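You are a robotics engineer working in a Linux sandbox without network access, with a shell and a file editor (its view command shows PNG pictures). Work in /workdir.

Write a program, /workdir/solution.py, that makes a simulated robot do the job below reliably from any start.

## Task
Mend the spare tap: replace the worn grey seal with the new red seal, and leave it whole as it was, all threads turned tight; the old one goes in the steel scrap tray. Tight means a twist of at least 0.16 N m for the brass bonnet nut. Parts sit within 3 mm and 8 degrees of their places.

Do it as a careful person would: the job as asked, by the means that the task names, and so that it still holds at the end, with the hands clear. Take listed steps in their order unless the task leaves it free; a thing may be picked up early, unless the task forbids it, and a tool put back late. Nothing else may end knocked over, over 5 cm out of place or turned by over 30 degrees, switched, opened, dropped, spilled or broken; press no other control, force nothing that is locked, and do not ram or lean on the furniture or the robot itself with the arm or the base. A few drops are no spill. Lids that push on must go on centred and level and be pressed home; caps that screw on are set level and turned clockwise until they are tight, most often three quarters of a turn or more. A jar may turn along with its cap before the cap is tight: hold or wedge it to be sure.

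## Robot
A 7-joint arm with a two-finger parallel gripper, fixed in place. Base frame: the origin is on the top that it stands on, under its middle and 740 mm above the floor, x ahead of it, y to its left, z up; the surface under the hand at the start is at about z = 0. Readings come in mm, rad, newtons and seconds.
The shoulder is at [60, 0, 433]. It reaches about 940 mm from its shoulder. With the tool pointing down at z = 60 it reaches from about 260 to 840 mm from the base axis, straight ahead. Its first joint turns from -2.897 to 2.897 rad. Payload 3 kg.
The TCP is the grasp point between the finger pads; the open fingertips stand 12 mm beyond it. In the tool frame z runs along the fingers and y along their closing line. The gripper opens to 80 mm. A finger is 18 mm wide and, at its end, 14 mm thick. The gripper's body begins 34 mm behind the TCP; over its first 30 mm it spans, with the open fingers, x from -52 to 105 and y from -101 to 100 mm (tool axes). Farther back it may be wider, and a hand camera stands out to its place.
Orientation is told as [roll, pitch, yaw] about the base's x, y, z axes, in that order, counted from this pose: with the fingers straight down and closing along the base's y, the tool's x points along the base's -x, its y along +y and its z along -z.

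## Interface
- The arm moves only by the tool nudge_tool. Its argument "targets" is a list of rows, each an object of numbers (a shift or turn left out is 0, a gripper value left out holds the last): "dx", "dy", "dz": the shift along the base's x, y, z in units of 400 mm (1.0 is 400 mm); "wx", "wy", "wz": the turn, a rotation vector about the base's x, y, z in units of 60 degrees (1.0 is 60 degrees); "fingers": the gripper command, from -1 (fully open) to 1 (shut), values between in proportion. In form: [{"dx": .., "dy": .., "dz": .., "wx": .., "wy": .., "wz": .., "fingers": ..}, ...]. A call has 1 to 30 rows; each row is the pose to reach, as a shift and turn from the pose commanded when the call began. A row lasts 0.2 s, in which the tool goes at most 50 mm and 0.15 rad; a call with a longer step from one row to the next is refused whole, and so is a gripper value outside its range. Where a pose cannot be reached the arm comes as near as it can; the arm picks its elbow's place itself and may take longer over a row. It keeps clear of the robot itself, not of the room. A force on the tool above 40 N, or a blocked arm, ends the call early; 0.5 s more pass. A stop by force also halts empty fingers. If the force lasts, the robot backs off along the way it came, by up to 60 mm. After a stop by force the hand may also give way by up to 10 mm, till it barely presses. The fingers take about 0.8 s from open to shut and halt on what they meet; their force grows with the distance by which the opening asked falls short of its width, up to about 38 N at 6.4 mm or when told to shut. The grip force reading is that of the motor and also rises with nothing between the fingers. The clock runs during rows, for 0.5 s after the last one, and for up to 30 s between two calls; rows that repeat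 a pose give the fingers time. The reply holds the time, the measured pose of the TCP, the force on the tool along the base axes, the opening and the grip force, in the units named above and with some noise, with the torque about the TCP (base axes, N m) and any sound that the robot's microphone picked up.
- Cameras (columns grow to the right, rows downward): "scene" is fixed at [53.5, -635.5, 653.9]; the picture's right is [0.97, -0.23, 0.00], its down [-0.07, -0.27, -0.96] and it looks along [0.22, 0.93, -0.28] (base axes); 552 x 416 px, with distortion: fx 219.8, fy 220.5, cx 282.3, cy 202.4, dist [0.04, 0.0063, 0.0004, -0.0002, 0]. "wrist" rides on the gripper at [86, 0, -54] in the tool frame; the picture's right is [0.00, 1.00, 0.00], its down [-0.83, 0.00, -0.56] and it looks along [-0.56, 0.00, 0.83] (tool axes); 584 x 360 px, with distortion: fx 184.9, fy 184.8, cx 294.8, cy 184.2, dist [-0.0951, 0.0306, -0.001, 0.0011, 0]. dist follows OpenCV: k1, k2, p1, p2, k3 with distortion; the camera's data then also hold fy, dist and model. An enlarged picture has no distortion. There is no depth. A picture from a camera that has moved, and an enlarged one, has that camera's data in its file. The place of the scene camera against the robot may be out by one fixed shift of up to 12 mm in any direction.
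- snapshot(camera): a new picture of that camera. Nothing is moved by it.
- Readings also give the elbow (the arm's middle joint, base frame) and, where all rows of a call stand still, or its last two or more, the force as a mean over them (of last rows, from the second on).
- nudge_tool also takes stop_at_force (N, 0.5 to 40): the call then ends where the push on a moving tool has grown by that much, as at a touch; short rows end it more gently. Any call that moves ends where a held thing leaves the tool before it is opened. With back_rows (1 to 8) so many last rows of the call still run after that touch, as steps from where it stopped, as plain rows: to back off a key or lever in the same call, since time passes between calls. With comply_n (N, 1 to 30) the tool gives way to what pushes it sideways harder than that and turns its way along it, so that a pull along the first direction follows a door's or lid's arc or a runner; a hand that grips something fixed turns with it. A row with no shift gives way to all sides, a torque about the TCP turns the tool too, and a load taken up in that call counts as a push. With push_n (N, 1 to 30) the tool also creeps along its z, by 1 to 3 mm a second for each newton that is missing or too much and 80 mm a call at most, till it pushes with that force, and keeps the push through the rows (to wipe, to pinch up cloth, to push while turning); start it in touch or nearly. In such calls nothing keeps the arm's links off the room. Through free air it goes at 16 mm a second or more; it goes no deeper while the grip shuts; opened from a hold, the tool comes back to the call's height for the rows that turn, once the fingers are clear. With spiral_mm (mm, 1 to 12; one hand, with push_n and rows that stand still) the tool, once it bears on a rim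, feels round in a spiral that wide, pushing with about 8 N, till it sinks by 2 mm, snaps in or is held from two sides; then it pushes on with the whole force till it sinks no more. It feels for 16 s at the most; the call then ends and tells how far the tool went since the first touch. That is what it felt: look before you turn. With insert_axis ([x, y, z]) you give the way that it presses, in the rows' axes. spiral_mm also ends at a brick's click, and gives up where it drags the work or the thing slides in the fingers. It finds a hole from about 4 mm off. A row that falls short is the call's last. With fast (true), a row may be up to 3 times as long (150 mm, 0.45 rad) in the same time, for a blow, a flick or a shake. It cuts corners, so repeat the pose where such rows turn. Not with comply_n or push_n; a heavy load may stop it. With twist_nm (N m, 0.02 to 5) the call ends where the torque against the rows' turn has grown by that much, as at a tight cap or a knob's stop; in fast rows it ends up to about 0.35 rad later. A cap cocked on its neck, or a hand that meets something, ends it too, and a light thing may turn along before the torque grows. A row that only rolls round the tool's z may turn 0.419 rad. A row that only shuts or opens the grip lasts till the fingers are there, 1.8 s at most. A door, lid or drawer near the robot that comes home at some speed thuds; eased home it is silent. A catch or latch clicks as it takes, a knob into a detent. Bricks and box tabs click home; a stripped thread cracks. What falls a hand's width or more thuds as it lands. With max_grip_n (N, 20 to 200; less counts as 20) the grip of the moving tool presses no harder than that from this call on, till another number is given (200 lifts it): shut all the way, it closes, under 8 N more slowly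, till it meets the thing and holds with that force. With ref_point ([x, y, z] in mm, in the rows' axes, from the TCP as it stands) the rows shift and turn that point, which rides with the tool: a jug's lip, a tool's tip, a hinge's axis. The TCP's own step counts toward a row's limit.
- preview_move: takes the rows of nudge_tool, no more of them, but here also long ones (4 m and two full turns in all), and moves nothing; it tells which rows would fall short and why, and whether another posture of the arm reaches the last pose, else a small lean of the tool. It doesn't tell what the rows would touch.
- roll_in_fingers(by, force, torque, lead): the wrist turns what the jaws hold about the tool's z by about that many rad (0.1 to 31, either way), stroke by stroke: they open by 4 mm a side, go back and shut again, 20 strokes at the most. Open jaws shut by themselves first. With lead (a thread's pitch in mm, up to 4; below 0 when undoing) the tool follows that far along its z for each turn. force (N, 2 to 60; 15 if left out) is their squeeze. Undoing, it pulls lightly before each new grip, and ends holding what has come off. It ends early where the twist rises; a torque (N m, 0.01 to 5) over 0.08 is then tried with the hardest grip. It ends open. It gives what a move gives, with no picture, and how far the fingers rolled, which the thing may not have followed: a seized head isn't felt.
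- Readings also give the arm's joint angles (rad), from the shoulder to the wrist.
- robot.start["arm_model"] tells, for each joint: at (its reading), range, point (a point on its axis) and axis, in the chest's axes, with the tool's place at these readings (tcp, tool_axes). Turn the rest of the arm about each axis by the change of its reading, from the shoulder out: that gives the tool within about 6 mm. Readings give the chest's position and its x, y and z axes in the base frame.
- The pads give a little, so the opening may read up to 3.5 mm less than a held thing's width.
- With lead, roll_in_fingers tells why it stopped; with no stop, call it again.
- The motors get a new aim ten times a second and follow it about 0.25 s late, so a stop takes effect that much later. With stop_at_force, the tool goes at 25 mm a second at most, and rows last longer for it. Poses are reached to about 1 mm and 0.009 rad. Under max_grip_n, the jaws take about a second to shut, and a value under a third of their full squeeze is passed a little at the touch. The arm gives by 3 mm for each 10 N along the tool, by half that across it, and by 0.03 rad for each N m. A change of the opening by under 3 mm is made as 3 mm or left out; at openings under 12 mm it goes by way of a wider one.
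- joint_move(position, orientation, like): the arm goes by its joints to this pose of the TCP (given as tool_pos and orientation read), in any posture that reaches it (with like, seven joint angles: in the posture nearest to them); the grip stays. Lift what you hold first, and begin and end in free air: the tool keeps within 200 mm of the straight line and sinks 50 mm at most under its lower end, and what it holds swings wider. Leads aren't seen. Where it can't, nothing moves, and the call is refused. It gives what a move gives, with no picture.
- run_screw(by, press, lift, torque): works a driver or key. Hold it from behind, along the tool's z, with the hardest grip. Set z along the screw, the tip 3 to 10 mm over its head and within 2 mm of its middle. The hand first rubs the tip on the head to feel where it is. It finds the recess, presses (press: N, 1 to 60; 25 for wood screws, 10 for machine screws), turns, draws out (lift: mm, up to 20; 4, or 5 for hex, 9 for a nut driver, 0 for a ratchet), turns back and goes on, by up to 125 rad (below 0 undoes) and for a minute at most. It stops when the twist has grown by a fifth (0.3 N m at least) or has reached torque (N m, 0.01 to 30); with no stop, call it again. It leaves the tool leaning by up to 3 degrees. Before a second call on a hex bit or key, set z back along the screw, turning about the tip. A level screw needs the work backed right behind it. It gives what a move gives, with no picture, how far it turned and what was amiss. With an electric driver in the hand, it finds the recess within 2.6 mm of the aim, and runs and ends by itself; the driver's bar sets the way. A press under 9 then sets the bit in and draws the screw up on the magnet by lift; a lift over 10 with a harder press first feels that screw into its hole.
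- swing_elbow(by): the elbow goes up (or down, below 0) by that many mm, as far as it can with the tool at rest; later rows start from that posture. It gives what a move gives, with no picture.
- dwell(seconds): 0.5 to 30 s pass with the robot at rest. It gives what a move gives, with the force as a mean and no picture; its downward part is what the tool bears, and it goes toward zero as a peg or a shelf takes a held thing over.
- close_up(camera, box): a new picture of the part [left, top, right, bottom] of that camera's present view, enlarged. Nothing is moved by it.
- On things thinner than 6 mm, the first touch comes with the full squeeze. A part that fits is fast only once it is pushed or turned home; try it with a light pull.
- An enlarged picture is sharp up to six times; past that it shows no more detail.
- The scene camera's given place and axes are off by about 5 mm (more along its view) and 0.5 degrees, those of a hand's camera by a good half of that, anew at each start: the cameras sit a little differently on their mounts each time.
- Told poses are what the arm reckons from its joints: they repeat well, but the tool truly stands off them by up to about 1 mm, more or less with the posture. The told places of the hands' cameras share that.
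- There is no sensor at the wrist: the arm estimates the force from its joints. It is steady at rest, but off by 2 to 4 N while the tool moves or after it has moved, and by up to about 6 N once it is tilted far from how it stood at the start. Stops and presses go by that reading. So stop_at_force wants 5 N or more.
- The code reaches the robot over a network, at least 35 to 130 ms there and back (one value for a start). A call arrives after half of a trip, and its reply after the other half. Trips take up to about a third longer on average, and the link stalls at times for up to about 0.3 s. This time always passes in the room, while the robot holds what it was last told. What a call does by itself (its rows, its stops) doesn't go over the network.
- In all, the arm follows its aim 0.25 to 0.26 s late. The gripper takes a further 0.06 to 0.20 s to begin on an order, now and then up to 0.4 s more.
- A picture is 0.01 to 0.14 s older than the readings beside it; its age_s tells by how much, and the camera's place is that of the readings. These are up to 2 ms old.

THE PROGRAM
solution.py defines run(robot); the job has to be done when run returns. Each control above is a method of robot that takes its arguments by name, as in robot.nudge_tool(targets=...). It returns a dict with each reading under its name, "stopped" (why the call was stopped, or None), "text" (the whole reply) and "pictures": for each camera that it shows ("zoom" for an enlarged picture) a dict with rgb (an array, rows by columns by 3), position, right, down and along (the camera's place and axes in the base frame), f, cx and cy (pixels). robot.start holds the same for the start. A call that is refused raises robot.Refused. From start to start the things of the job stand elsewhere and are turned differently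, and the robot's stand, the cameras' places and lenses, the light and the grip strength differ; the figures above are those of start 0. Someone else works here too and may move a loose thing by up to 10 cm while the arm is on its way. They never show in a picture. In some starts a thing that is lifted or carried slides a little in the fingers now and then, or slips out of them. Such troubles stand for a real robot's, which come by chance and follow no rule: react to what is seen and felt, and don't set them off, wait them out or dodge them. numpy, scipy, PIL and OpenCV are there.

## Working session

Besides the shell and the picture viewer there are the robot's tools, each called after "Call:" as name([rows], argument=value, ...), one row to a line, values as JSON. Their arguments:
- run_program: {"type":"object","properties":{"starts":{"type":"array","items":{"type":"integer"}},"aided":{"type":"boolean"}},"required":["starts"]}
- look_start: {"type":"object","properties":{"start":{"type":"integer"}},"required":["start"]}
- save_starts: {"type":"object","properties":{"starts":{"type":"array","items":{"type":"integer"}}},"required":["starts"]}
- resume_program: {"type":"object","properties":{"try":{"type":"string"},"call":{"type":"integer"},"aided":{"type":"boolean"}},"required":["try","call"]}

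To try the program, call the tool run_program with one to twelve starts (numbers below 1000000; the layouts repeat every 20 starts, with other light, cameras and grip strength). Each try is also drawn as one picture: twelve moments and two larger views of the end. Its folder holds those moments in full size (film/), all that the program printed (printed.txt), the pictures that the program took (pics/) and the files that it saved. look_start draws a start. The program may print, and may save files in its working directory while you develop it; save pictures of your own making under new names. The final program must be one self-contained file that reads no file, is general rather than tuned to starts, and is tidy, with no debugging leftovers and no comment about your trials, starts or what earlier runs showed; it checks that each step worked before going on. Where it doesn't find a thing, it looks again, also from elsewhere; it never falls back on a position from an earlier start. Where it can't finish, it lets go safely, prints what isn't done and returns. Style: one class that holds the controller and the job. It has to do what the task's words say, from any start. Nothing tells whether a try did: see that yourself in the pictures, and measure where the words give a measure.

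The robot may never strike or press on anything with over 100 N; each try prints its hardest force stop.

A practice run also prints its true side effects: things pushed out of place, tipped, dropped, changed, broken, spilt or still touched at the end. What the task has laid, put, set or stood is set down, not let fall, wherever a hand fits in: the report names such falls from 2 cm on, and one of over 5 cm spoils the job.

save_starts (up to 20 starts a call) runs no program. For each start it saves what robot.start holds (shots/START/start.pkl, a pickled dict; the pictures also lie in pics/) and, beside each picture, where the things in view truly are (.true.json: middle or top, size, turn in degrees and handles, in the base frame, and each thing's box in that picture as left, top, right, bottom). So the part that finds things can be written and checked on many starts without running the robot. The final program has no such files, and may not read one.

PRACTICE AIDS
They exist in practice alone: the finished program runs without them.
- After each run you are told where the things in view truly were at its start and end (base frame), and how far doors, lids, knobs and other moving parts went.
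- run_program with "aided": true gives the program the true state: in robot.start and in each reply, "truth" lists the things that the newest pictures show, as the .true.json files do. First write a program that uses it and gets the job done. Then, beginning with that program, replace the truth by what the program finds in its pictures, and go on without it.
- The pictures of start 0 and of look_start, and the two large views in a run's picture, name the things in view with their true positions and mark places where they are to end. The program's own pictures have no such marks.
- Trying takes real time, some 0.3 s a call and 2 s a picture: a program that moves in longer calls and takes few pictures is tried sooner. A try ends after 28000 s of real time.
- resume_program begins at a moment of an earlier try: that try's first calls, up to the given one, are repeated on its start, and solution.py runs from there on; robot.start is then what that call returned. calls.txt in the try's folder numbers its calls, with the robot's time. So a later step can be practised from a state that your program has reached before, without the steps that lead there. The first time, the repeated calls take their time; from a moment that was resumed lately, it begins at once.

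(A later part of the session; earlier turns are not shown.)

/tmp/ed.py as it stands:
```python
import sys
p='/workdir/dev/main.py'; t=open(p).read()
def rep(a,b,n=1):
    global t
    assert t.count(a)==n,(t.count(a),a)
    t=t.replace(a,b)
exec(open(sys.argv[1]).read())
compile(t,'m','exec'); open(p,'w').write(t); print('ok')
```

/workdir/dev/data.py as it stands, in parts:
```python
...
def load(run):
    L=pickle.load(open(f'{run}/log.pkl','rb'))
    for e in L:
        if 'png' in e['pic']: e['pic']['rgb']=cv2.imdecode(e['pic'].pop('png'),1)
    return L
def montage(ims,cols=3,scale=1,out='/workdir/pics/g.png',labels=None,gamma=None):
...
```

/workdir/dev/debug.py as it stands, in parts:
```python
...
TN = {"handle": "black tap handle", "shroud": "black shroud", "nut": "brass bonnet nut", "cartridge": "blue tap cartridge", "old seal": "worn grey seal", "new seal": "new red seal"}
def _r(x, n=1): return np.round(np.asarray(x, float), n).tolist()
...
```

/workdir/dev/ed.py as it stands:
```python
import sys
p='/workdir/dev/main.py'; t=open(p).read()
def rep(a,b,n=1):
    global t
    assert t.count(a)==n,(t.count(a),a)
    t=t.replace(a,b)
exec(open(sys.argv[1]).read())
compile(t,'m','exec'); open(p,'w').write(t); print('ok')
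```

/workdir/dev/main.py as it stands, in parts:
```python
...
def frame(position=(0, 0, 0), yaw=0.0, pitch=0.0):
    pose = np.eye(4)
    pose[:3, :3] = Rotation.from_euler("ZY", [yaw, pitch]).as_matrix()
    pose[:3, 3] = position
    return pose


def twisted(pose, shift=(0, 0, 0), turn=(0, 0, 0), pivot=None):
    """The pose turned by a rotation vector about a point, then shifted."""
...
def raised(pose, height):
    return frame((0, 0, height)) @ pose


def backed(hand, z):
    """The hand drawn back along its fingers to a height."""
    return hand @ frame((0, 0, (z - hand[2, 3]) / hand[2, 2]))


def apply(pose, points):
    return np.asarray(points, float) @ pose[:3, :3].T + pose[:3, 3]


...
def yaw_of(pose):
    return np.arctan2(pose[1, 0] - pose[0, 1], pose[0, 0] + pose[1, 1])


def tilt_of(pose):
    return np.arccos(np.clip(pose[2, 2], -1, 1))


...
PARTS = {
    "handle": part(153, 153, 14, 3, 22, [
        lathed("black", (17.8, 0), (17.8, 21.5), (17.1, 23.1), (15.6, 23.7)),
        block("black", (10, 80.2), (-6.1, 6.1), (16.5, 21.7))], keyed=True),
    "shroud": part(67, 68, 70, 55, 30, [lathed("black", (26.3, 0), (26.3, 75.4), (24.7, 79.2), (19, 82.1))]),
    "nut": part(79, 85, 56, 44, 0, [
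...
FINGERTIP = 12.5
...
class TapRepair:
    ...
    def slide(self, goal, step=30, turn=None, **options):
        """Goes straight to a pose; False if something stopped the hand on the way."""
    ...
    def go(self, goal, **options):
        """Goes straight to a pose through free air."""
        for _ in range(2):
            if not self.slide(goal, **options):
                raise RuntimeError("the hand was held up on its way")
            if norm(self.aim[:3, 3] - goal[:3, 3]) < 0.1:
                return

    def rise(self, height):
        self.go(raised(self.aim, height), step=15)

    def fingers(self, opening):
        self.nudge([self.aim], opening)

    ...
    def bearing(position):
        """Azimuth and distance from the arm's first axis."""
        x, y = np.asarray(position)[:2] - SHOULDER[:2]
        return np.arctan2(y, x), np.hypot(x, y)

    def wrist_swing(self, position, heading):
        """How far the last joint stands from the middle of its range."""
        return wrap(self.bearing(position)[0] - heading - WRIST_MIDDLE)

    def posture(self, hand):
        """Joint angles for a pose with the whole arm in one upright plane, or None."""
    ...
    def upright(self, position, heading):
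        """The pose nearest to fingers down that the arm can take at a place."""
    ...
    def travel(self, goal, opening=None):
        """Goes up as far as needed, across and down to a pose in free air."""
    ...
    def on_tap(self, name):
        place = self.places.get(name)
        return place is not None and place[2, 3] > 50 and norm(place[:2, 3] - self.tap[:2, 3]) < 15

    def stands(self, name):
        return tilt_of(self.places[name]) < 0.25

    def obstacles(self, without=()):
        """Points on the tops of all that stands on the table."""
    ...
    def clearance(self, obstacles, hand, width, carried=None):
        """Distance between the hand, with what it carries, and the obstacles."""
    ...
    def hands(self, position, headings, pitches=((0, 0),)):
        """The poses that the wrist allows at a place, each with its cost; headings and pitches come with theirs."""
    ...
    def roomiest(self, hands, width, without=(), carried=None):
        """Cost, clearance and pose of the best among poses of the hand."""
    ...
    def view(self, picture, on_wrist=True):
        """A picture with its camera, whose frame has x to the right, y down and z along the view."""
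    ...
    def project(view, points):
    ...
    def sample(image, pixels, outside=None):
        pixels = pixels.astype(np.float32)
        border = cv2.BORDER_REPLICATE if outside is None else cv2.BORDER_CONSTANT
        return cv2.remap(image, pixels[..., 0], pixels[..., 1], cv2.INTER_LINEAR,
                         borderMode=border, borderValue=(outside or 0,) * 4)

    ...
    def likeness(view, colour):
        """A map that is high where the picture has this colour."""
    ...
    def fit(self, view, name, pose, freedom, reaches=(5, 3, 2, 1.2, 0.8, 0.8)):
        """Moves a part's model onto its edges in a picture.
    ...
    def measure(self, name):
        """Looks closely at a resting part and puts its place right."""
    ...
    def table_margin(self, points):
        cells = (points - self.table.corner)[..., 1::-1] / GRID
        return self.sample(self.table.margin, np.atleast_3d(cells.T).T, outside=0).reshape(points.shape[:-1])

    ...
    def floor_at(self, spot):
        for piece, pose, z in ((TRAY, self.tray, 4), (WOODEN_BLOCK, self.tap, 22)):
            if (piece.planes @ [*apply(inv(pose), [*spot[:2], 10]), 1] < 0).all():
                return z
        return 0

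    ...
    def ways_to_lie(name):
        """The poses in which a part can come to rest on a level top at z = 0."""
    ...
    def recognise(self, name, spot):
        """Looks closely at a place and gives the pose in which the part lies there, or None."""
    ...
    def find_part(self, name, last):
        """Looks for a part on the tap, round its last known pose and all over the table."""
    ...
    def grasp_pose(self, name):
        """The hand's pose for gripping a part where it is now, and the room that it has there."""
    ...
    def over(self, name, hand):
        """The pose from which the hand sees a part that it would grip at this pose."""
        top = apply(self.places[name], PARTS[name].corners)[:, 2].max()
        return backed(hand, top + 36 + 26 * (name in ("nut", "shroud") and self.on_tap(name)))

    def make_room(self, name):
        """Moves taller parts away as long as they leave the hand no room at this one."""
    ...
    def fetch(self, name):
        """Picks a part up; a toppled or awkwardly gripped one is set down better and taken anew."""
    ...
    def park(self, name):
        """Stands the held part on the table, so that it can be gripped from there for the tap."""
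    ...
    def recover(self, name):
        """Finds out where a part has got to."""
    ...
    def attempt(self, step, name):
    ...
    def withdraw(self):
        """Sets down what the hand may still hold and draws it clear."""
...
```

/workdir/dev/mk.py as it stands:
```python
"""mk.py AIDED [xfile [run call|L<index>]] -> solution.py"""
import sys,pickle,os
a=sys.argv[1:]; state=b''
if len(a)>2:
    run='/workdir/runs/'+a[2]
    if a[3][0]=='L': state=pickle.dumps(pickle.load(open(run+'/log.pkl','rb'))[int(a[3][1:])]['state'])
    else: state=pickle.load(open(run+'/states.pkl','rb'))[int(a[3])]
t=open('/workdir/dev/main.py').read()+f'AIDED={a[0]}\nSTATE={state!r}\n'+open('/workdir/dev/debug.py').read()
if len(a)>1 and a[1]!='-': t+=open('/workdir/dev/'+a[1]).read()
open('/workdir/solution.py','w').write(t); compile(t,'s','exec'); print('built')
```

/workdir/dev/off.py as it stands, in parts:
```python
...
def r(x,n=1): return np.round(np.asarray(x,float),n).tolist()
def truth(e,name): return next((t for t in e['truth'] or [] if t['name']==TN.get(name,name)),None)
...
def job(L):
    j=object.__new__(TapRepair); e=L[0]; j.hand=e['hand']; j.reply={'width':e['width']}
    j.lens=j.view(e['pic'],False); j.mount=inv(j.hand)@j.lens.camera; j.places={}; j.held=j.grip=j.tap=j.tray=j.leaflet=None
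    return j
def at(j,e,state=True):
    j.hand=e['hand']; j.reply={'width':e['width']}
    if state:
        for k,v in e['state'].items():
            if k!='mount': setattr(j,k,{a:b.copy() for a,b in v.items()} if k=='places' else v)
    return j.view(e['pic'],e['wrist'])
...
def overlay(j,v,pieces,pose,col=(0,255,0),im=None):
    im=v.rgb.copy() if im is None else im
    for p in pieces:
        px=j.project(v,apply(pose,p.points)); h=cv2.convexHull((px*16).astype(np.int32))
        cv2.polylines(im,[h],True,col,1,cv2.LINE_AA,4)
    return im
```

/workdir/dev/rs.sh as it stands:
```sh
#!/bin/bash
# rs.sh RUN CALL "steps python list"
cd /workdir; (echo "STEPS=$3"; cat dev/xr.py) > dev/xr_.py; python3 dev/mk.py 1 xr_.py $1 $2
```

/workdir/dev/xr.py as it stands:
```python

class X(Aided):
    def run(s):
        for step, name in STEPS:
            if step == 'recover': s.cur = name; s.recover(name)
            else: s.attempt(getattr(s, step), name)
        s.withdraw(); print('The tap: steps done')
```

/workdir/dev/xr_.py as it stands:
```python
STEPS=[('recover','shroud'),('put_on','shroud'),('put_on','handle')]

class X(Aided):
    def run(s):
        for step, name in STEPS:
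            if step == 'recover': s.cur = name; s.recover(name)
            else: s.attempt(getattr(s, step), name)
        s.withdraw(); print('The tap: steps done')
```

Call:
resume_program(try="040_start108", call=270, aided=true)

```text
start 108: the program ran to its end; ended at 589 s after 14 calls; force stops 0; side effects: none; picture: runs/041_start108/film.png
truly, at the start (base frame, mm): new red seal middle [30.0, -485.0, 5.0], turned -39.0 degrees; black tap handle middle [176.0, -580.0, 163.0], turned -160.0 degrees; black shroud middle [165.0, -550.0, 109.0], turned -160.0 degrees; scrap top [86.0, -352.0, 4.0], turned -177.0 degrees; leaflet middle [393.0, -530.0, 133.0], turned -74.0 degrees
truly, at the end (base frame, mm): black tap handle middle [32.0, -685.0, 12.0], turned 165.0 degrees; brass bonnet nut middle [165.0, -550.0, 110.0], turned 20.0 degrees; black shroud middle [141.0, -739.0, 27.0], turned -156.0 degrees; worn grey seal middle [85.0, -353.0, 9.0], turned -175.0 degrees; leaflet middle [393.0, -530.0, 133.0], turned -74.0 degrees; steel scrap tray middle [86.0, -352.0, 11.0], turned -177.0 degrees
EVENT recognise shroud [147.0, -733.0, 15.0] 0.71 ([139.0, -736.0, 26.0], 'yaw', -264, 'tilt', 96) ([141.0, -739.0, 27.0], -156.0, 90)
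CRASH ~~~~~~~^^^^^^^^^^^^^^^^^
  File "solution.py", line 1331, in attempt
    return step(name)
  File "solution.py", line 1440, in g
    try: return f(n)
                ~^^^
  File "solution.py", line 1247, in put_on
    self.fetch(name)
    ~~~~~~~~~~^^^^^^
  File "solution.py", line 1089, in fetch
    self.pick(name)
    ~~~~~~~~~^^^^^^
  File "solution.py", line 1068, in pick
    self.reach_for(name)
    ~~~~~~~~~~~~~~^^^^^^
  File "solution.py", line 1038, in reach_for
    self.make_room(name)
    ~~~~~~~~~~~~~~^^^^^^
  File "solution.py", line 1032, in make_room
    raise RuntimeError(f"there is no room for the hand at the {name}")
RuntimeError: there is no room for the hand at the shroud


cpu 0
```

```bash
cd /workdir && cat > dev/t4.py <<'E'
from off import *
ims=[];lab=[]
L=load('/workdir/runs/041_start108'); j=job(L)
for e in L:
    if e['tag'].endswith(('recognise','look_round/snapshot')):
        j.mount=e['state']['mount']; v=at(j,e)
        ims.append(v.rgb); lab.append('')
j.mount=L[-1]['state']['mount']; at(j,L[-1]); P=j.places['shroud']
ims.append(overlay(j,v,PARTS['shroud'].pieces,P)); lab.append('')
print(r(P,2), r(j.places['handle'][:3,3]))
pos=apply(P,[0,0,55]); print(pos)
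ob=j.obstacles(['shroud']); back=np.arctan2(-P[1,2],-P[0,2])
for h in (back,back+np.pi):
    print(r(np.degrees(h)),r(j.wrist_swing(pos,h),2),[(r(c),r(j.clearance(ob,H,74.6)),r(np.degrees(tilt_of(H)))) for c,H in j.hands(pos,[(h,0)],[(-0.35,0),(0,40),(0.35,45)])])
montage(ims,2,1,labels=lab,gamma=0.7)
E
./p dev/t4.py
```

```text
[[-0.9, -0.27, -0.35, 153.28], [-0.37, 0.01, 0.93, -774.36], [-0.25, 0.96, -0.11, 31.1], [0.0, 0.0, 0.0, 1.0]] [39.7, -655.7, 0.0]
[ 134.14580631 -723.16406665   24.90610281]
-69.5 0.53 [(0.0, -23.8, 20.1), (40.0, -19.8, 0.0)]
110.5 -2.61 [(46.5, -19.8, 0.0), (51.5, -23.8, 20.1)]
```

View /workdir/pics/g.png

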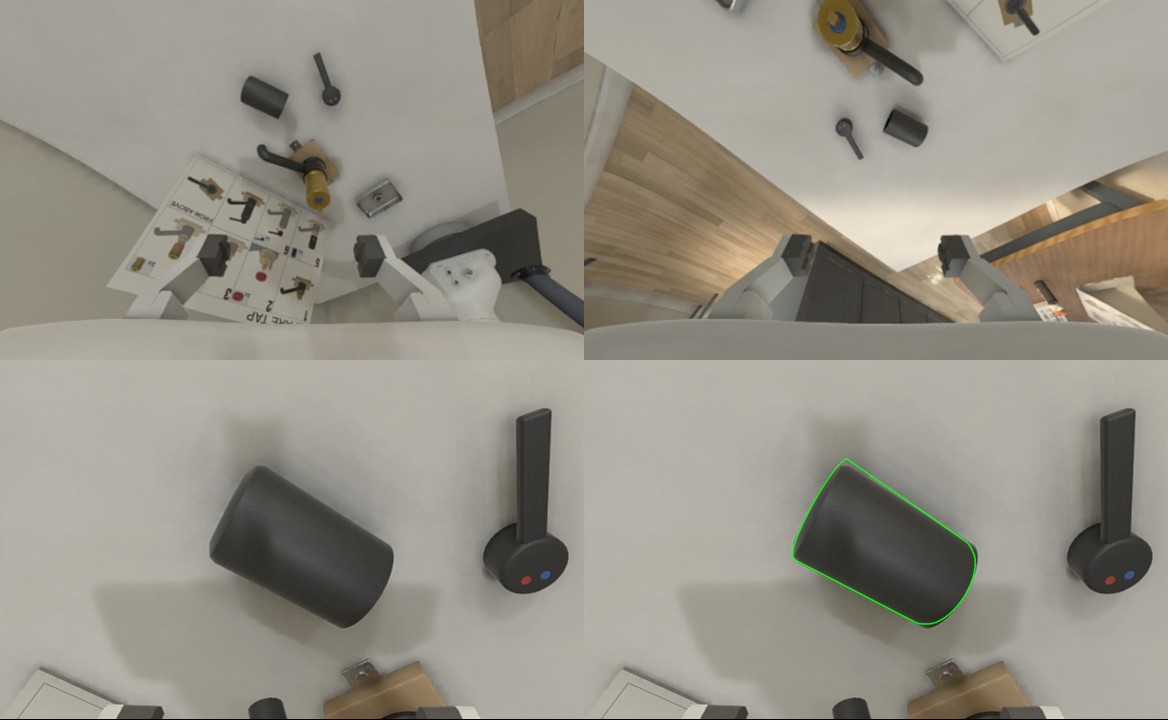

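```bash
cd /workdir && cat > dev/t4.py <<'E'
from off import *
ims=[];lab=[]
L=load('/workdir/runs/041_start108'); j=job(L)
e=[e for e in L if e['tag'].endswith('recognise')][0]
j.mount=e['state']['mount']; v=at(j,e); P=L[-1]['state']['places']['shroud']
mid=apply(P,[0,0,41]); print(mid, truth(e,'shroud'))
for a in (0,np.pi):
    yaw=np.arctan2(P[1,2],P[0,2])+a
    p=frame(yaw=yaw,pitch=np.pi/2); p[:3,3]=np.r_[mid[:2],26.3]-apply(p,[0,0,41])
    for fr in ((0,1,5),(0,1,2,5),range(6)):
        q,m=j.fit(v,'shroud',p,fr); print(a,list(fr),round(m,2),r(apply(q,[0,0,41])),r(np.degrees(tilt_of(q))))
        if len(fr)!=4: ims.append(overlay(j,v,PARTS['shroud'].pieces,q)[70:290,180:420]); lab.append(round(m,2))
montage(ims,4,1.4,labels=lab,gamma=0.7)
E
./p dev/t4.py
```

```text
[ 139.01590762 -736.19467217   26.48262844] {'name': 'black shroud', 'centre': [141.0, -739.0, 27.0], 'size': [53.0, 53.0, 83.0], 'yaw': -156.0, 'tilt': 90, 'foot_top_z': [-4.0, 58.0]}
0 [0, 1, 5] 0.72 [139.8, -735.4, 26.3] 90.0
0 [0, 1, 2, 5] 0.78 [139.8, -733.6, 23.3] 90.0
0 [0, 1, 2, 3, 4, 5] 0.71 [139.1, -736.1, 26.4] 96.6
3.141592653589793 [0, 1, 5] 0.79 [141.2, -738.3, 26.3] 90.0
3.141592653589793 [0, 1, 2, 5] 1.0 [141.3, -737.6, 24.1] 90.0
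3.141592653589793 [0, 1, 2, 3, 4, 5] 0.99 [141.2, -737.8, 24.3] 89.0
```

View /workdir/pics/g.png

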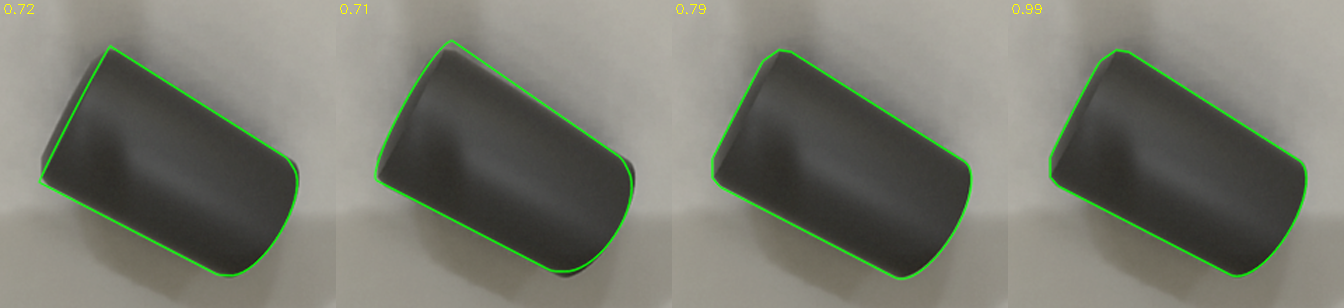

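```bash
cd /workdir && cat > /tmp/e.py <<'E'
a=t.index('        best = 0, None\n        for pose in self.ways_to_lie(name):'); b=t.index('    def tap_evidence')
t=t[:a]+'''        fits = []
        for pose in self.ways_to_lie(name):
            middle = apply(pose, spec.pieces[0].points.mean(0) + [10 * (name == "handle"), 0, 0])
            pose = twisted(pose, eye + ray * (middle[2] + self.floor_at(spot) - eye[2]) / ray[2] - middle)
            fits.append(self.fit(view, name, pose, (0, 1, 5), reaches=(10, 7, 5, 3, 2, 1.2, 0.8)))
        fits = sorted(fits, key=lambda found: -found[1])[:8]
        for freedom in (0, 1, 2, 5), range(6):
            for pose, _ in fits[:8] if best_of(fits)[1] < 0.9 else []:
                refined = self.fit(view, name, pose, freedom)
                if -4 < apply(refined[0], spec.corners)[:, 2].min() - self.floor_at(spot) < 4:
                    fits.append(refined)
        pose, match = best_of(fits)
        self.amount = match
        return pose if match > 0.7 else None

'''+t[b:]
rep('''def circle(radius, z, count=48):''','''def best_of(fits):
    """The best among pairs of a pose and its merit."""
    return max(fits, key=lambda found: found[1])


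def circle(radius, z, count=48):''')
rep('pose, match = max(fits, key=lambda found: found[1])','pose, match = best_of(fits)')
a=t.index('    def free_spots(self):'); b=t.index('    def viewpoint')
t=t[:a]+'''    def openness(self, spot, obstacles):
        """How far a place on the table is from all that is tall."""
        return norm(obstacles[obstacles[:, 2] > 50, :2] - spot[:2], axis=1).min()

    def free_spots(self):
        """Places on the bare table near the tap and out of the way, each with its cost."""
        spots = apply(self.tap, np.vstack([circle(radius, 0, 36) for radius in range(115, 320, 25)]))
        obstacles = self.obstacles()
        for spot, margin in zip(spots, self.table_margin(spots)):
            distance = self.bearing(spot)[1]
            if 330 < distance < 690 and margin > 70:
                cost = 0.3 * norm(spot - self.tap[:3, 3]) + 0.7 * max(0, abs(distance - 480) - 100)
                cost += max(0, 220 - margin) + max(0, 170 - self.openness(spot, obstacles))
                cost += max(0, 150 - norm(spot - self.tray[:3, 3]))
                cost += sum(max(0, (160 if other == "new seal" else 130) - norm(spot - place[:3, 3]))
                            for other, place in self.places.items() if not self.on_tap(other))
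                yield cost / 6, spot

'''+t[b:]
rep('''        if match < 0.6:
            raise LookupError(f"the {name} is not where it was")
''','''        if match < 0.6:
            raise LookupError(f"the {name} is not where it was")
        if name == "cartridge" and self.stands(name) and not self.on_tap(name):
            self.places[name] = self.rib_to_the_back(view, self.places[name])

    def rib_to_the_back(self, view, pose):
        """The cartridge's pose turned by quarters, which its square stem leaves open, to agree with its white rib."""
        turned = [pose @ frame(yaw=quarter * np.pi / 2) for quarter in range(4)]
        contrasts = []
        for pose in turned:
            x, y, _ = apply(inv(pose), view.camera[:3, 3])
            stripes = np.array([[[-radius * np.cos(turn), radius * np.sin(turn), z] for z in range(6, 20, 2)]
                                for radius, turn in ((16, 0), (13.8, -0.55), (13.8, 0.55))])
            rib, *sides = self.sample(self.likeness(view, "white"), self.project(view, apply(pose, stripes))).mean(1)
            contrasts.append(rib - min(sides) if -x > 0.5 * abs(y) else np.nan)
        self.contrasts = contrasts
        if np.nanmax(contrasts) > 0.1:
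            return turned[np.nanargmax(contrasts)]
        return turned[0 if np.isnan(contrasts[0]) else 1]
''')
rep('''    def grasp_pose(self, name):
        """The hand's pose for gripping a part where it is now, and the room that it has there."""''','''    def grasp_pose(self, name, without=None):
        """The hand's pose for gripping a part where it is now, and the room that it has there."""''')
rep('spec.opening, [name])\n        return hand, room','spec.opening, [name, without])\n        return hand, room')
a=t.index('    def make_room(self, name):'); b=t.index('    def reach_for')
t=t[:a]+'''    def make_room(self, name):
        """Moves a neighbour, or else the part itself, as long as the hand has no room to grip it."""
        for _ in range(4):
            if self.grasp_pose(name)[1] > 0:
                return
            neighbours = [other for other in self.places if other not in (name, "old seal") and not self.on_tap(other)
                          and self.grasp_pose(name, other)[1] > 0 and self.grasp_pose(other)[1] > 0]
            if neighbours:
                self.attempt(self.move_aside, neighbours[0])
            else:
                self.sweep(name)
        raise RuntimeError(f"there is no room for the hand at the {name}")

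    def sweep(self, name):
        """Pushes a part over the table into the open with the shut fingers."""
        spec, place, stroke = PARTS[name], self.places[name], 70
        corners, middle = apply(place, spec.corners), apply(place, spec.pieces[0].points.mean(0))
        everything, others = self.obstacles(), self.obstacles([name])
        low = cKDTree(others[others[:, 2] <= 100, :2])
        choices = []
        for way in circle(1, 0, 16):
            end = middle + stroke * way
            gaps = [low.query((corners + length * way)[:, :2])[0].min() for length in np.linspace(0, stroke, 6)]
            distance = self.bearing(end)[1]
            if min(gaps) < min(gaps[0], 12) or self.table_margin(end[None])[0] < 80 or not 280 < distance < 760:
                continue
            behind = middle + way * (((corners - middle) @ way).min() - 22)
            headings = [(np.arctan2(way[1], way[0]) + quarter * np.pi / 2, 0) for quarter in range(4)]
            merit = min(self.openness(end, others), 150) + min(gaps[-1], 40) - 0.3 * max(0, distance - 620)
            for z in np.arange(self.floor_at(middle) + 3, middle[2], 9) + FINGERTIP:
                for cost, hand in self.hands([*behind[:2], z], headings, [(0, 0), (-0.3, 15), (0.3, 15)]):
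                    if self.clearance(everything, hand, 0) > 3 and all(
                            self.clearance(others, twisted(hand, length * way), 0) > 3 for length in (25, 50, stroke + 8)):
                        choices.append(((hand, way), merit - cost - z / 3))
        if not choices:
            raise RuntimeError(f"there is no room for the hand at the {name}")
        hand, way = best_of(choices)[0]
        self.travel(self.over(name, hand), 0)
        self.measure(name)
        if norm(self.places[name][:2, 3] - place[:2, 3]) < 4:
            if self.slide(hand, step=5, stop_at_force=10):
                self.slide(twisted(hand, (stroke + 8) * way), step=4, stop_at_force=12)
                self.slide(twisted(self.aim, -8 * way))
            self.go(self.over(name, self.aim), step=15)
            self.find_again(name, middle + stroke * way)

'''+t[b:]
rep('from scipy.spatial import ConvexHull','from scipy.spatial import ConvexHull, cKDTree')
rep('''        last = self.places.pop(name)
        self.places[name] = self.recognise(name, np.r_[last[:2, 3], 12])
        if self.places[name] is None:
            self.find_part(name, last)
''','''        self.find_again(name, apply(self.places[name], spec.corners.mean(0)))
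''')
rep('''    def heading_for(self, name):''','''    def find_again(self, name, spot):
        """Looks how a part has come to rest near a spot."""
        del self.places[name]
        self.fingers(80)
        pose = self.recognise(name, np.r_[spot[:2], min(PARTS[name].height / 2, 15)])
        if pose is None:
            self.find_part(name, frame(spot))
        else:
            self.places[name] = pose

    def heading_for(self, name):''')
rep('''        for _ in range(3):
            self.make_room(name)''','''        for _ in range(5):
            self.make_room(name)''')
E
python3 dev/ed.py /tmp/e.py && cat > dev/t5.py <<'E'
from off import *
import glob
for run in sorted(glob.glob('/workdir/runs/040*')):
    L=load(run); j=job(L); o=[]
    for e in L:
        if e['name']=='cartridge' and e['tag'].endswith(('park/measure','reach_for/measure')) and e.get('fits') and e['fits'][0][1][2,3]<50:
            j.mount=e['state']['mount']; v=at(j,e); P=e['fits'][0][1]
            j.rib_to_the_back(v,P); o.append(r(j.contrasts,2))
            j.rib_to_the_back(v,P@frame(yaw=1.0)); o.append(r(j.contrasts,2))
    print(run[-3:],*o)
E
./p dev/t5.py; dev/rs.sh 040_start108 270 "[('recover','shroud'),('put_on','shroud'),('put_on','handle')]"
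```

```text
ok
103 [0.18, nan, nan, nan] [0.12, nan, nan, -0.03] [0.18, nan, nan, nan] [0.13, nan, nan, -0.04]
104 [0.22, nan, nan, nan] [0.19, nan, nan, -0.03] [0.22, nan, nan, nan] [0.18, nan, nan, -0.03]
108 [0.18, nan, nan, nan] [0.14, nan, nan, -0.02] [0.18, nan, nan, nan] [0.14, nan, nan, -0.03]
111 [0.22, nan, nan, nan] [0.2, nan, nan, -0.04] [0.22, nan, nan, nan] [0.2, nan, nan, -0.04]
112 [0.25, nan, nan, nan] [0.05, nan, nan, 0.08] [0.25, 0.21, nan, nan] [0.04, nan, nan, 0.09]
115 [0.2, nan, nan, nan] [nan, nan, nan, -0.04] [0.2, nan, nan, nan] [nan, nan, nan, -0.03]
116 [0.21, nan, nan, nan] [nan, nan, nan, -0.05] [0.21, nan, nan, nan] [nan, nan, nan, -0.05]
117 [0.2, nan, nan, nan] [0.17, nan, nan, -0.05] [0.21, nan, nan, nan] [0.17, nan, nan, -0.04]
built
```

Call:
resume_program(try="040_start108", call=270, aided=true)

```text
start 108: the program ran to its end; ended at 684 s after 81 calls; force stops 0; side effects: none; picture: runs/042_start108/film.png
truly, at the start (base frame, mm): new red seal middle [30.0, -485.0, 5.0], turned -39.0 degrees; black tap handle middle [176.0, -580.0, 163.0], turned -160.0 degrees; black shroud middle [165.0, -550.0, 109.0], turned -160.0 degrees; scrap top [86.0, -352.0, 4.0], turned -177.0 degrees; leaflet middle [393.0, -530.0, 133.0], turned -74.0 degrees
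truly, at the end (base frame, mm): black tap handle middle [176.0, -579.0, 165.0], turned -160.0 degrees; black shroud middle [165.0, -550.0, 109.0], turned -166.0 degrees; leaflet middle [393.0, -530.0, 133.0], turned -74.0 degrees; steel scrap tray middle [86.0, -352.0, 11.0], turned -177.0 degrees
EVENT recognise shroud [123.0, -676.0, 15.0] 1.0 ([115.0, -684.0, 41.0], 'yaw', -86, 'tilt', 0) ([116.0, -684.0, 41.0], -74.0, 0)
The tap: steps done
cpu 1
```

```bash
cd /workdir && cat > /tmp/e.py <<'E'
rep('''            stripes = np.array([[[-radius * np.cos(turn), radius * np.sin(turn), z] for z in range(6, 20, 2)]
                                for radius, turn in ((16, 0), (13.8, -0.55), (13.8, 0.55))])
''','''            stripes = np.array([[[-13.8 * np.cos(turn), 13.8 * np.sin(turn), z] for z in range(4, 18, 2)]
                                for turn in (0, -0.55, 0.55)])
''')
rep('if -x > 0.5 * abs(y) else','if -x > 0.7 * abs(y) else')
E
python3 dev/ed.py /tmp/e.py; ./p dev/t5.py | head -6; cat > dev/xd.py <<'E'

class X(Aided):
    def drop(s, name, pitch, z, roll=0):
        s.attempt(s.pick, name)
        s.go(twisted(raised(s.aim, z) @ frame(pitch=pitch), turn=s.aim[:3, 0] * roll), step=15)
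        s.places[name] = s.hand @ s.grip; s.held = None
        s.fingers(80); s.rise(60); s.go(s.upright(s.aim[:3, 3], yaw_of(s.aim)))
    def run(s):
        for name, *how in DROPS:
            try:
                s.drop(name, *how); s.cur = name; print('EVENT ---- dropped', name, f'#{s.calls}')
                s.recover(name)
                s.attempt(lambda n: (s.fetch(n), s.park(n)), name)
                t = s.truth[TN[name]]; print('EVENT ---- done', f'#{s.calls}', _r(s.places[name][:3, 3], 0), round(np.degrees(yaw_of(s.places[name]))) - 90, 'true', t['centre'], t['yaw'], t['tilt'])
            except (RuntimeError, LookupError) as e:
                print('EVENT FAILED', f'#{s.calls}', repr(e), '/'.join(x.name for x in traceback.extract_tb(e.__traceback__)[1:])); s.withdraw(); s.places.pop(name, None)
E
cat > dev/dr.sh <<'E'
#!/bin/bash
cd /workdir; (echo "DROPS=$3"; cat dev/xd.py) > dev/xr_.py; python3 dev/mk.py 1 xr_.py $1 $2
E
chmod +x dev/dr.sh; grep -A1 "===== put_on new seal" runs/040_start11[2567]/trace.txt | cut -c1-60; dev/dr.sh 040_start116 148 "[('shroud',0.6,40),('nut',0.7,40),('cartridge',0.6,30),('handle',0.9,60)]"
```

```text
ok
103 [0.17, nan, nan, nan] [nan, nan, nan, -0.07] [0.17, nan, nan, nan] [nan, nan, nan, -0.08]
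104 [0.21, nan, nan, nan] [nan, nan, nan, -0.07] [0.21, nan, nan, nan] [nan, nan, nan, -0.08]
108 [0.17, nan, nan, nan] [nan, nan, nan, -0.08] [0.17, nan, nan, nan] [nan, nan, nan, -0.08]
111 [0.21, nan, nan, nan] [nan, nan, nan, -0.08] [0.21, nan, nan, nan] [nan, nan, nan, -0.08]
112 [0.21, nan, nan, nan] [0.0, nan, nan, nan] [0.22, nan, nan, nan] [0.0, nan, nan, nan]
115 [0.19, nan, nan, nan] [nan, nan, nan, -0.05] [0.19, nan, nan, nan] [nan, nan, nan, -0.05]
runs/040_start112/trace.txt:===== put_on new seal
runs/040_start112/trace.txt-#154 319 put_on/fetch/pick/reach
--
runs/040_start115/trace.txt:===== put_on new seal
runs/040_start115/trace.txt-#150 318 put_on/fetch/pick/reach
--
runs/040_start116/trace.txt:===== put_on new seal
runs/040_start116/trace.txt-#151 325 put_on/fetch/pick/reach
--
runs/040_start117/trace.txt:===== put_on new seal
runs/040_start117/trace.txt-#163 323 put_on/fetch/pick/reach
built
```

```bash
cd /workdir && dev/dr.sh 040_start116 150 "[('shroud',0.6,40),('nut',0.7,40),('cartridge',0.6,30),('handle',0.9,60)]"
```

```text
built
```

Call:
resume_program(try="040_start116", call=150, aided=true)

```text
start 116: the program ran to its end; ended at 556 s after 163 calls; force stops 1, the hardest at 52 N; side effects: none; picture: runs/043_start116/film.png
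truly, at the start (base frame, mm): new red seal middle [329.0, 532.0, 5.0], turned -102.0 degrees; black tap handle middle [280.0, 385.0, 163.0], turned 155.0 degrees; black shroud middle [293.0, 414.0, 109.0], turned 155.0 degrees; scrap top [470.0, 605.0, 4.0], turned -135.0 degrees
truly, at the end (base frame, mm): new red seal middle [329.0, 532.0, 5.0], turned -102.0 degrees; blue tap cartridge middle [7.0, 440.0, 33.0], turned 103.0 degrees; black tap handle middle [138.0, 486.0, 12.0], turned 137.0 degrees; brass bonnet nut middle [45.0, 503.0, 22.0], turned -179.0 degrees; black shroud middle [109.0, 365.0, 41.0], turned -135.0 degrees; worn grey seal middle [471.0, 606.0, 9.0], turned 158.0 degrees; scrap top [470.0, 605.0, 4.0], turned -135.0 degrees; steel scrap tray middle [470.0, 605.0, 11.0], turned -135.0 degrees
EVENT ---- dropped shroud #15
EVENT recognise shroud [130.0, 387.0, 15.0] 0.93 ([119.0, 384.0, 26.0], 'yaw', 65, 'tilt', 90) ([119.0, 384.0, 27.0], 155.0, 90)
EVENT recognise shroud [134.0, 370.0, 15.0] 1.0 ([138.0, 392.0, 41.0], 'yaw', -91, 'tilt', 0) ([138.0, 392.0, 41.0], -11.0, 0)
EVENT #66 428s ('the shroud clings to a finger') hand [110.0, 366.0, 70.0] w 74.2 <- <lambda>/park/release
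EVENT ---- done #112 [110.0, 366.0, 0.0] -205 true [109.0, 365.0, 41.0] -135.0 0
EVENT ---- dropped nut #125
EVENT recognise nut [280.0, 709.0, 15.0] 0.96 ([274.0, 698.0, 31.0], 'yaw', -268, 'tilt', 180) None
EVENT FAILED #155 RuntimeError('the hand was held up on its way') attempt/attempt/g/<lambda>/fetch/set_down/tumble/go
EVENT FAILED #157 RuntimeError('the hand was held up on its way') drop/attempt/attempt/g/pick/reach_for/travel/go
EVENT FAILED #159 RuntimeError('the arm was held up on its way') drop/attempt/attempt/g/pick/reach_for/travel/jump
cpu 4
```

```bash
cd /workdir && sed -n '/dropped nut/,/#157/p' runs/043_start116/trace.txt | cut -c1-210 | sed 's/<lambda>//' | tail -32; ./p dev/data.py '.*(recognise|look_in_hand|reach_for/measure)' 6 0.38 runs/043_start116
```

```text
#127 504 recover/go/slide [238.3, 621.9, 210.2] F [0.9, -0.9, 0.6] w 65.8 0.0 q [0.03, -0.02, 0.17]
#128 506 recover/find_part/search_grounds/look_round/travel/go/slide [238.2, 621.5, 350.5] F [0.4, -0.1, -0.2] w 65.8 0.0 q [0.06, -0.02, 0.17]
#129 507 recover/find_part/search_grounds/look_round/travel/jump [223.2, 589.9, 350.3] F [1.0, 1.0, 0.4] w 65.8 0.0 q [-0.0, -0.0, 0.78]
#131 512 recover/find_part/search_grounds/look_round/travel/jump [223.7, 589.7, 350.2] F [-0.6, 0.7, 0.6] w 65.8 0.1 q [0.04, -0.02, -2.35]
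#133 514 recover/find_part/recognise/travel/jump [280.0, 707.4, 349.8] F [0.1, -0.1, 0.0] w 65.8 0.1 q [0.07, -0.05, -2.46]
#134 517 recover/find_part/recognise/travel/go/slide [279.7, 706.5, 140.6] F [2.0, 0.7, 0.1] w 65.8 0.1 q [0.04, -0.04, -2.47]
EVENT recognise nut [280.0, 709.0, 15.0] 0.96 ([274.0, 698.0, 31.0], 'yaw', -268, 'tilt', 180) None
=====  nut
#136 522 fetch/pick/reach_for/travel/jump [274.7, 663.9, 140.3] F [0.7, 1.5, 1.0] w 65.8 0.0 q [0.0, -0.01, -0.33]
#137 523 fetch/pick/reach_for/travel/go/slide [275.1, 664.1, 141.3] F [0.2, -0.1, 0.7] w 65.8 0.1 q [0.16, 0.08, -0.47]
#138 524 fetch/pick/reach_for/travel/go/slide [275.3, 664.0, 139.0] F [0.1, 0.3, 1.3] w 65.8 0.2 q [0.16, 0.08, -0.47]
#139 525 fetch/pick/reach_for/travel/go/slide [275.2, 679.2, 98.3] F [1.4, 0.7, 1.1] w 65.8 0.0 q [0.15, 0.07, -0.47]
   fit nut match 0.97 at [273.8, 695.1, 62.8] rel [2.7, 1.2, -38.8] rot [-87.6, 1.0]
#141 526 fetch/pick/reach_for/go/slide [275.0, 677.0, 97.6] F [1.0, 0.3, 0.6] w 65.8 0.0 q [0.18, 0.06, -0.51]
#142 529 fetch/pick/reach_for/slide [274.0, 695.2, 46.9] F [0.3, -0.1, 0.7] w 65.8 0.1 q [0.16, 0.04, -0.5]
#143 531 fetch/pick/close_on/fingers [274.2, 695.2, 46.9] F [0.0, 0.1, 1.2] w 44.4 34.6 q [0.16, 0.04, -0.5]
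#144 532 fetch/pick/go/slide [274.2, 689.9, 60.5] F [0.7, 0.6, -1.4] w 44.4 34.0 q [0.17, 0.04, -0.5]
#145 532 fetch/pick/go/slide [274.0, 689.9, 62.4] F [1.1, 1.1, -1.5] w 44.4 33.5 q [0.17, 0.04, -0.5]
   fit nut match 0.84 at [274.0, 690.1, 78.4] rel [5.6, -0.0, 14.9] rot [-90.0, 0.1] | err [20.1, -1.0, 60.6] yaw 118.8 truetilt 180
#147 534 fetch/set_down/tumble/travel/go/slide [275.7, 668.2, 120.2] F [0.2, 0.1, -2.7] w 44.4 34.1 q [0.19, 0.04, -0.5]
#148 536 fetch/set_down/tumble/travel/jump [152.0, 607.7, 120.2] F [0.8, 0.9, -1.4] w 44.4 34.4 q [0.0, 0.01, -0.2]
#149 537 fetch/set_down/tumble/travel/jump [53.5, 526.3, 120.2] F [0.3, -0.6, -1.4] w 44.4 34.5 q [0.0, -0.01, 0.01]
#150 540 fetch/set_down/tumble/go/slide [53.5, 526.5, 120.6] F [-0.1, 1.1, -2.3] w 44.4 34.3 q [0.03, -0.02, 0.01]
#151 542 fetch/set_down/tumble/go/slide [54.2, 526.7, 43.8] F [-0.8, 0.2, -0.6] w 44.4 33.9 q [0.03, -0.03, 0.01]
#152 543 fetch/set_down/tumble/lower/slide [54.1, 526.8, 34.4] F [-0.5, 0.8, -0.9] w 44.4 33.8 q [0.03, -0.03, 0.01]
#153 545 fetch/set_down/tumble/lower/slide [54.0, 527.1, 33.3] F [-1.3, 1.3, 0.9] w 44.4 34.4 q [0.03, -0.03, 0.01] stopped in row 6: the force on the tool changed by as much as was asked
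#154 546 fetch/set_down/tumble/release/fingers [54.3, 526.1, 33.4] F [-1.3, 1.3, 0.5] w 65.5 0.1 q [0.04, -0.03, 0.01]
#155 548 fetch/set_down/tumble/go/slide [53.4, 568.5, 61.0] F [-1.0, 1.1, 0.6] w 65.5 0.0 q [0.03, -0.03, 0.0] out of reach, approached as far as the arm can: row 5 (row 5: the arm is stretched; short by 8.0 mm
EVENT FAILED #155 RuntimeError('the hand was held up on its way') attempt/attempt/g//fetch/set_down/tumble/go
#156 549 withdraw/slide [53.5, 568.2, 61.0] F [-1.0, 1.2, 0.6] w 65.5 0.0 q [0.03, -0.03, 0.0] out of reach, approached as far as the arm can: row 1 (row 1: the arm is stretched; short by 14.0 mm and 0.0 rad)
===== pick cartridge
#157 550 pick/reach_for/travel/go/slide [53.6, 569.0, 63.0] F [-0.9, 1.0, 0.3] w 65.5 0.1 q [0.03, -0.03, 0.0] out of reach, approached as far as the arm can: row 1 (row 1: the arm is stretched; short by 24.0 m
```

View /workdir/pics/g.png

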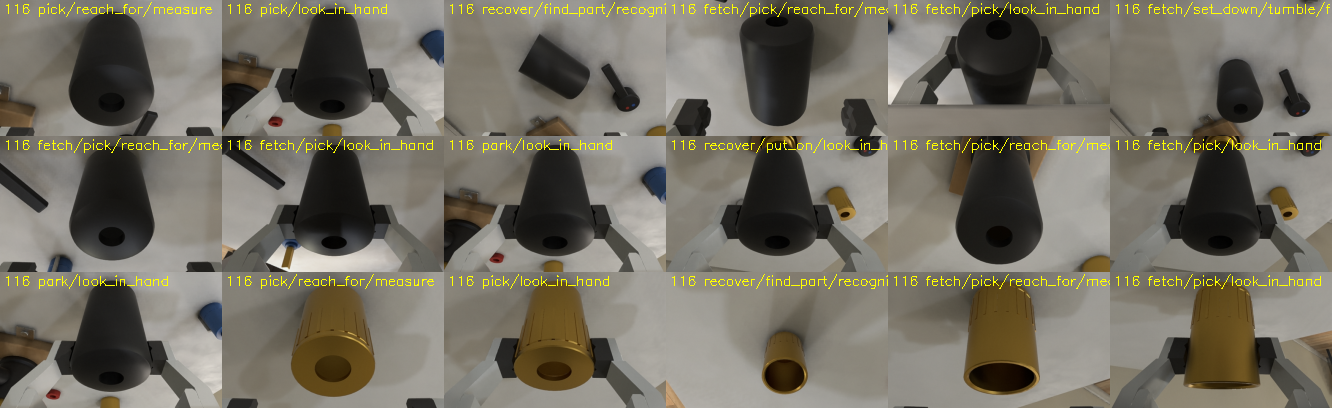

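```bash
cd /workdir && grep -B3 -A2 "passed its limit" runs/043_start116/trace.txt | cut -c1-230; sed -n '/clings/,/#100/p' runs/043_start116/trace.txt | grep -E "release|push|twist" | sed 's/ q \[[^]]*\]//' | cut -c1-150 | tail -14
```

```text
EVENT FAILED #157 RuntimeError('the hand was held up on its way') drop/attempt/attempt/g/pick/reach_for/travel/go
#158 550 withdraw/slide [53.6, 569.8, 64.2] F [-0.5, 1.2, 0.7] w 65.5 0.0 q [0.03, -0.03, 0.0] out of reach, approached as far as the arm can: row 1 (row 1: the arm is stretched; short by 14.0 mm and 0.0 rad)
===== pick handle
#159 553 pick/reach_for/travel/jump [86.6, 598.3, 33.1] F [-1.1, 1.6, 2.3] w 60.3 0.0 q [0.0, 0.01, -0.72] stopped: the force on the tool passed its limit at 52 N (the readings are from after the stop)
EVENT FAILED #159 RuntimeError('the arm was held up on its way') drop/attempt/attempt/g/pick/reach_for/travel/jump
#160 554 withdraw/ease_off [86.8, 597.5, 33.8] F [-1.2, 1.5, 0.2] w 60.3 0.1 q [0.0, 0.01, -0.72]
EVENT #66 428s ('the shroud clings to a finger') hand [110.0, 366.0, 70.0] w 74.2 <- <lambda>/park/release
#78 445 recover/put_on/push [294.3, 414.7, 138.9] F [-0.3, -0.8, 3.2] w 52.2 34.5
#79 447 recover/put_on/push [294.4, 414.8, 138.9] F [-0.8, -1.4, 5.9] w 52.2 33.7
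#80 448 recover/put_on/push [294.5, 414.8, 138.8] F [-1.1, -2.0, 8.4] w 52.2 34.3
#81 450 recover/put_on/push [294.6, 414.9, 138.8] F [-1.5, -3.1, 11.1] w 52.2 34.3
#82 451 recover/put_on/push [294.3, 415.0, 138.7] F [-0.4, -3.6, 13.0] w 52.2 33.9
#83 452 recover/put_on/push [294.4, 414.7, 138.7] F [-0.5, -2.3, 14.5] w 52.2 34.2
#84 454 recover/put_on/push [294.0, 413.9, 137.7] F [-1.9, -4.1, 15.8] w 52.2 34.3 heard: snap
#86 457 recover/put_on/release/fingers [293.8, 413.8, 136.0] F [0.7, 0.2, 0.6] w 74.2 0.1
#89 459 recover/put_on/release/go/slide [294.1, 413.9, 211.7] F [1.0, 0.3, 0.6] w 74.2 0.0
```

```bash
cd /workdir && cat > /tmp/e.py <<'E'
rep('''    def fingers(self, opening):''','''    def back_off(self, z):
        """Draws the hand back along its fingers to a height; from a low slant it goes straight up and rights itself."""
        if self.aim[2, 2] < 0.85 and self.aim[2, 3] < 130:
            self.go(raised(self.aim @ frame((0, 0, 15)), 140 - self.aim[2, 3]), step=12)
            self.go(self.upright(self.aim[:3, 3], yaw_of(self.aim)))
        if z > self.aim[2, 3] + 1:
            self.slide(backed(self.aim, z), step=15)

    def fingers(self, opening):''')
rep('''        if swivel > 0.3:
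            self.go(backed(self.aim, self.aim[2, 3] + min(40 * swivel**2, 55)), step=15)
''','''        self.back_off(self.aim[2, 3] + (swivel > 0.3) * min(40 * swivel**2, 55))
        if swivel > 0.3:
''')
rep('''        if self.hand[2, 2] > 0.85:
            self.go(self.over(name, self.aim), step=15)
''','''        self.back_off(self.over(name, self.aim)[2, 3])
''')
rep('''        _, room, hand = self.roomiest([entry for entry in hands if self.posture(entry[1])], 80, carried=name)
''','''        hands = [(cost, hand) for cost, hand in hands
                 if self.posture(hand) and self.posture(raised(hand @ frame((0, 0, 20)), 140 - z))]
        _, room, hand = self.roomiest(hands, 80, carried=name)
''')
rep('''        above = self.upright([*hand[:2, 3], 120], yaw_of(hand))
        self.travel(above)
''','''        self.travel(self.upright([*hand[:2, 3], 120], yaw_of(hand)))
''')
rep('''        self.go(self.aim @ frame((0, 0, 70)), step=12)
        self.rise(110)
        self.go(self.upright(self.aim[:3, 3], yaw_of(above)))
''','')
rep('''            self.go(backed(self.aim, self.aim[2, 3] + 40), step=15)
''','''            self.back_off(self.aim[2, 3] + 40)
''')
rep('''            self.slide(backed(self.aim, max(self.aim[2, 3], 290)), step=15)
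''','''            self.back_off(290)
''')
rep('''            self.go(self.over(name, self.aim), step=15)
            self.find_again''','''            self.back_off(self.over(name, self.aim)[2, 3])
            self.find_again''')
rep('''            self.go(backed(self.aim, self.aim[2, 3] + 14), step=12)
''','''            self.back_off(self.aim[2, 3] + 14)
''')
E
python3 dev/ed.py /tmp/e.py; dev/dr.sh 040_start116 150 "[('nut',0.7,40),('cartridge',0.6,30),('handle',0.9,60),('new seal',1.0,50)]"
```

```text
ok
built
```

Call:
resume_program(try="040_start116", call=150, aided=true)

```text
start 116: the program ran to its end; ended at 854 s after 327 calls; force stops 0; side effects: none; picture: runs/044_start116/film.png
truly, at the start (base frame, mm): new red seal middle [329.0, 532.0, 5.0], turned -102.0 degrees; black tap handle middle [280.0, 385.0, 163.0], turned 155.0 degrees; black shroud middle [293.0, 414.0, 109.0], turned 155.0 degrees; scrap top [470.0, 605.0, 4.0], turned -135.0 degrees
truly, at the end (base frame, mm): new red seal middle [355.0, 464.0, 8.0], turned 169.0 degrees; blue tap cartridge middle [-33.0, 434.0, 16.0], turned 94.0 degrees; black tap handle middle [124.0, 504.0, 14.0], turned -143.0 degrees; brass bonnet nut middle [238.0, 622.0, 31.0], turned -178.0 degrees; black shroud middle [110.0, 365.0, 41.0], turned 155.0 degrees; worn grey seal middle [471.0, 606.0, 9.0], turned 158.0 degrees; scrap top [470.0, 605.0, 4.0], turned -135.0 degrees; steel scrap tray middle [470.0, 605.0, 11.0], turned -135.0 degrees; leaflet middle [483.0, 196.0, 133.0], turned -152.0 degrees
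EVENT ---- dropped nut #14
EVENT recognise nut [280.0, 704.0, 15.0] 0.96 ([272.0, 692.0, 31.0], 'yaw', -88, 'tilt', 180) None
EVENT recognise nut [54.0, 499.0, 15.0] 0.95 ([46.0, 506.0, 22.0], 'yaw', -89, 'tilt', 90) ([46.0, 506.0, 22.0], -179.0, 90)
EVENT recognise nut [239.0, 625.0, 15.0] 0.96 ([242.0, 634.0, 22.0], 'yaw', -105, 'tilt', 90) ([242.0, 634.0, 22.0], 165.0, 90)
EVENT recognise nut [200.0, 481.0, 15.0] 0.98 ([200.0, 481.0, 31.0], 'yaw', -85, 'tilt', 0) ([200.0, 481.0, 31.0], -143.0, 0)
EVENT ---- done #108 [238.0, 622.0, 0.0] -119 true [238.0, 622.0, 31.0] -178.0 0
EVENT ---- dropped cartridge #122
EVENT recognise cartridge [-29.0, 434.0, 15.0] 0.97 ([-33.0, 435.0, 14.0], 'yaw', -176, 'tilt', 90) ([-33.0, 434.0, 16.0], 94.0, 90)
EVENT FAILED #137 RuntimeError('the hand was held up on its way') attempt/attempt/g/<lambda>/fetch/pick/reach_for/travel/go
EVENT ---- dropped handle #153
EVENT recognise handle [224.0, 448.0, 12.0] 0.68 None ([208.0, 422.0, 12.0], -29.0, 180)
EVENT recognise handle [197.0, 403.0, 12.0] 0.76 ([224.0, 451.0, 10.0], 'yaw', 14, 'tilt', 180) ([208.0, 422.0, 12.0], -29.0, 180)
EVENT recognise handle [77.0, 500.0, 12.0] 1.0 ([81.0, 509.0, 16.0], 'yaw', -106, 'tilt', 90) ([110.0, 505.0, 14.0], 173.0, 90)
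EVENT recognise handle [145.0, 477.0, 12.0] 0.96 ([134.0, 431.0, 12.0], 'yaw', -180, 'tilt', 180) ([164.0, 423.0, 12.0], 77.0, 180)
EVENT recognise handle [74.0, 499.0, 12.0] 0.87 ([73.0, 508.0, 16.0], 'yaw', -259, 'tilt', 97) ([42.0, 506.0, 14.0], -129.0, 98)
EVENT recognise handle [155.0, 494.0, 12.0] 0.88 ([158.0, 499.0, 16.0], 'yaw', 85, 'tilt', 97) ([126.0, 504.0, 14.0], -142.0, 98)
EVENT recognise handle [154.0, 493.0, 12.0] 0.94 ([158.0, 500.0, 15.0], 'yaw', 85, 'tilt', 97) ([126.0, 505.0, 14.0], -143.0, 98)
EVENT recognise handle [156.0, 494.0, 12.0] 0.89 ([155.0, 499.0, 15.0], 'yaw', 84, 'tilt', 96) ([124.0, 504.0, 14.0], -143.0, 98)
EVENT FAILED #298 RuntimeError('the handle could not be stood up') attempt/attempt/g/<lambda>/fetch
EVENT ---- dropped new seal #314
EVENT recognise new seal [359.0, 467.0, 4.0] 1.0 ([353.0, 463.0, 4.0], 'yaw', -94, 'tilt', 0) ([355.0, 464.0, 8.0], 169.0, 165)
EVENT FAILED #324 RuntimeError('there is no room for the hand at the new seal') attempt/attempt/g/<lambda>/fetch/pick/reach_for/make_room/sweep
cpu 21
```

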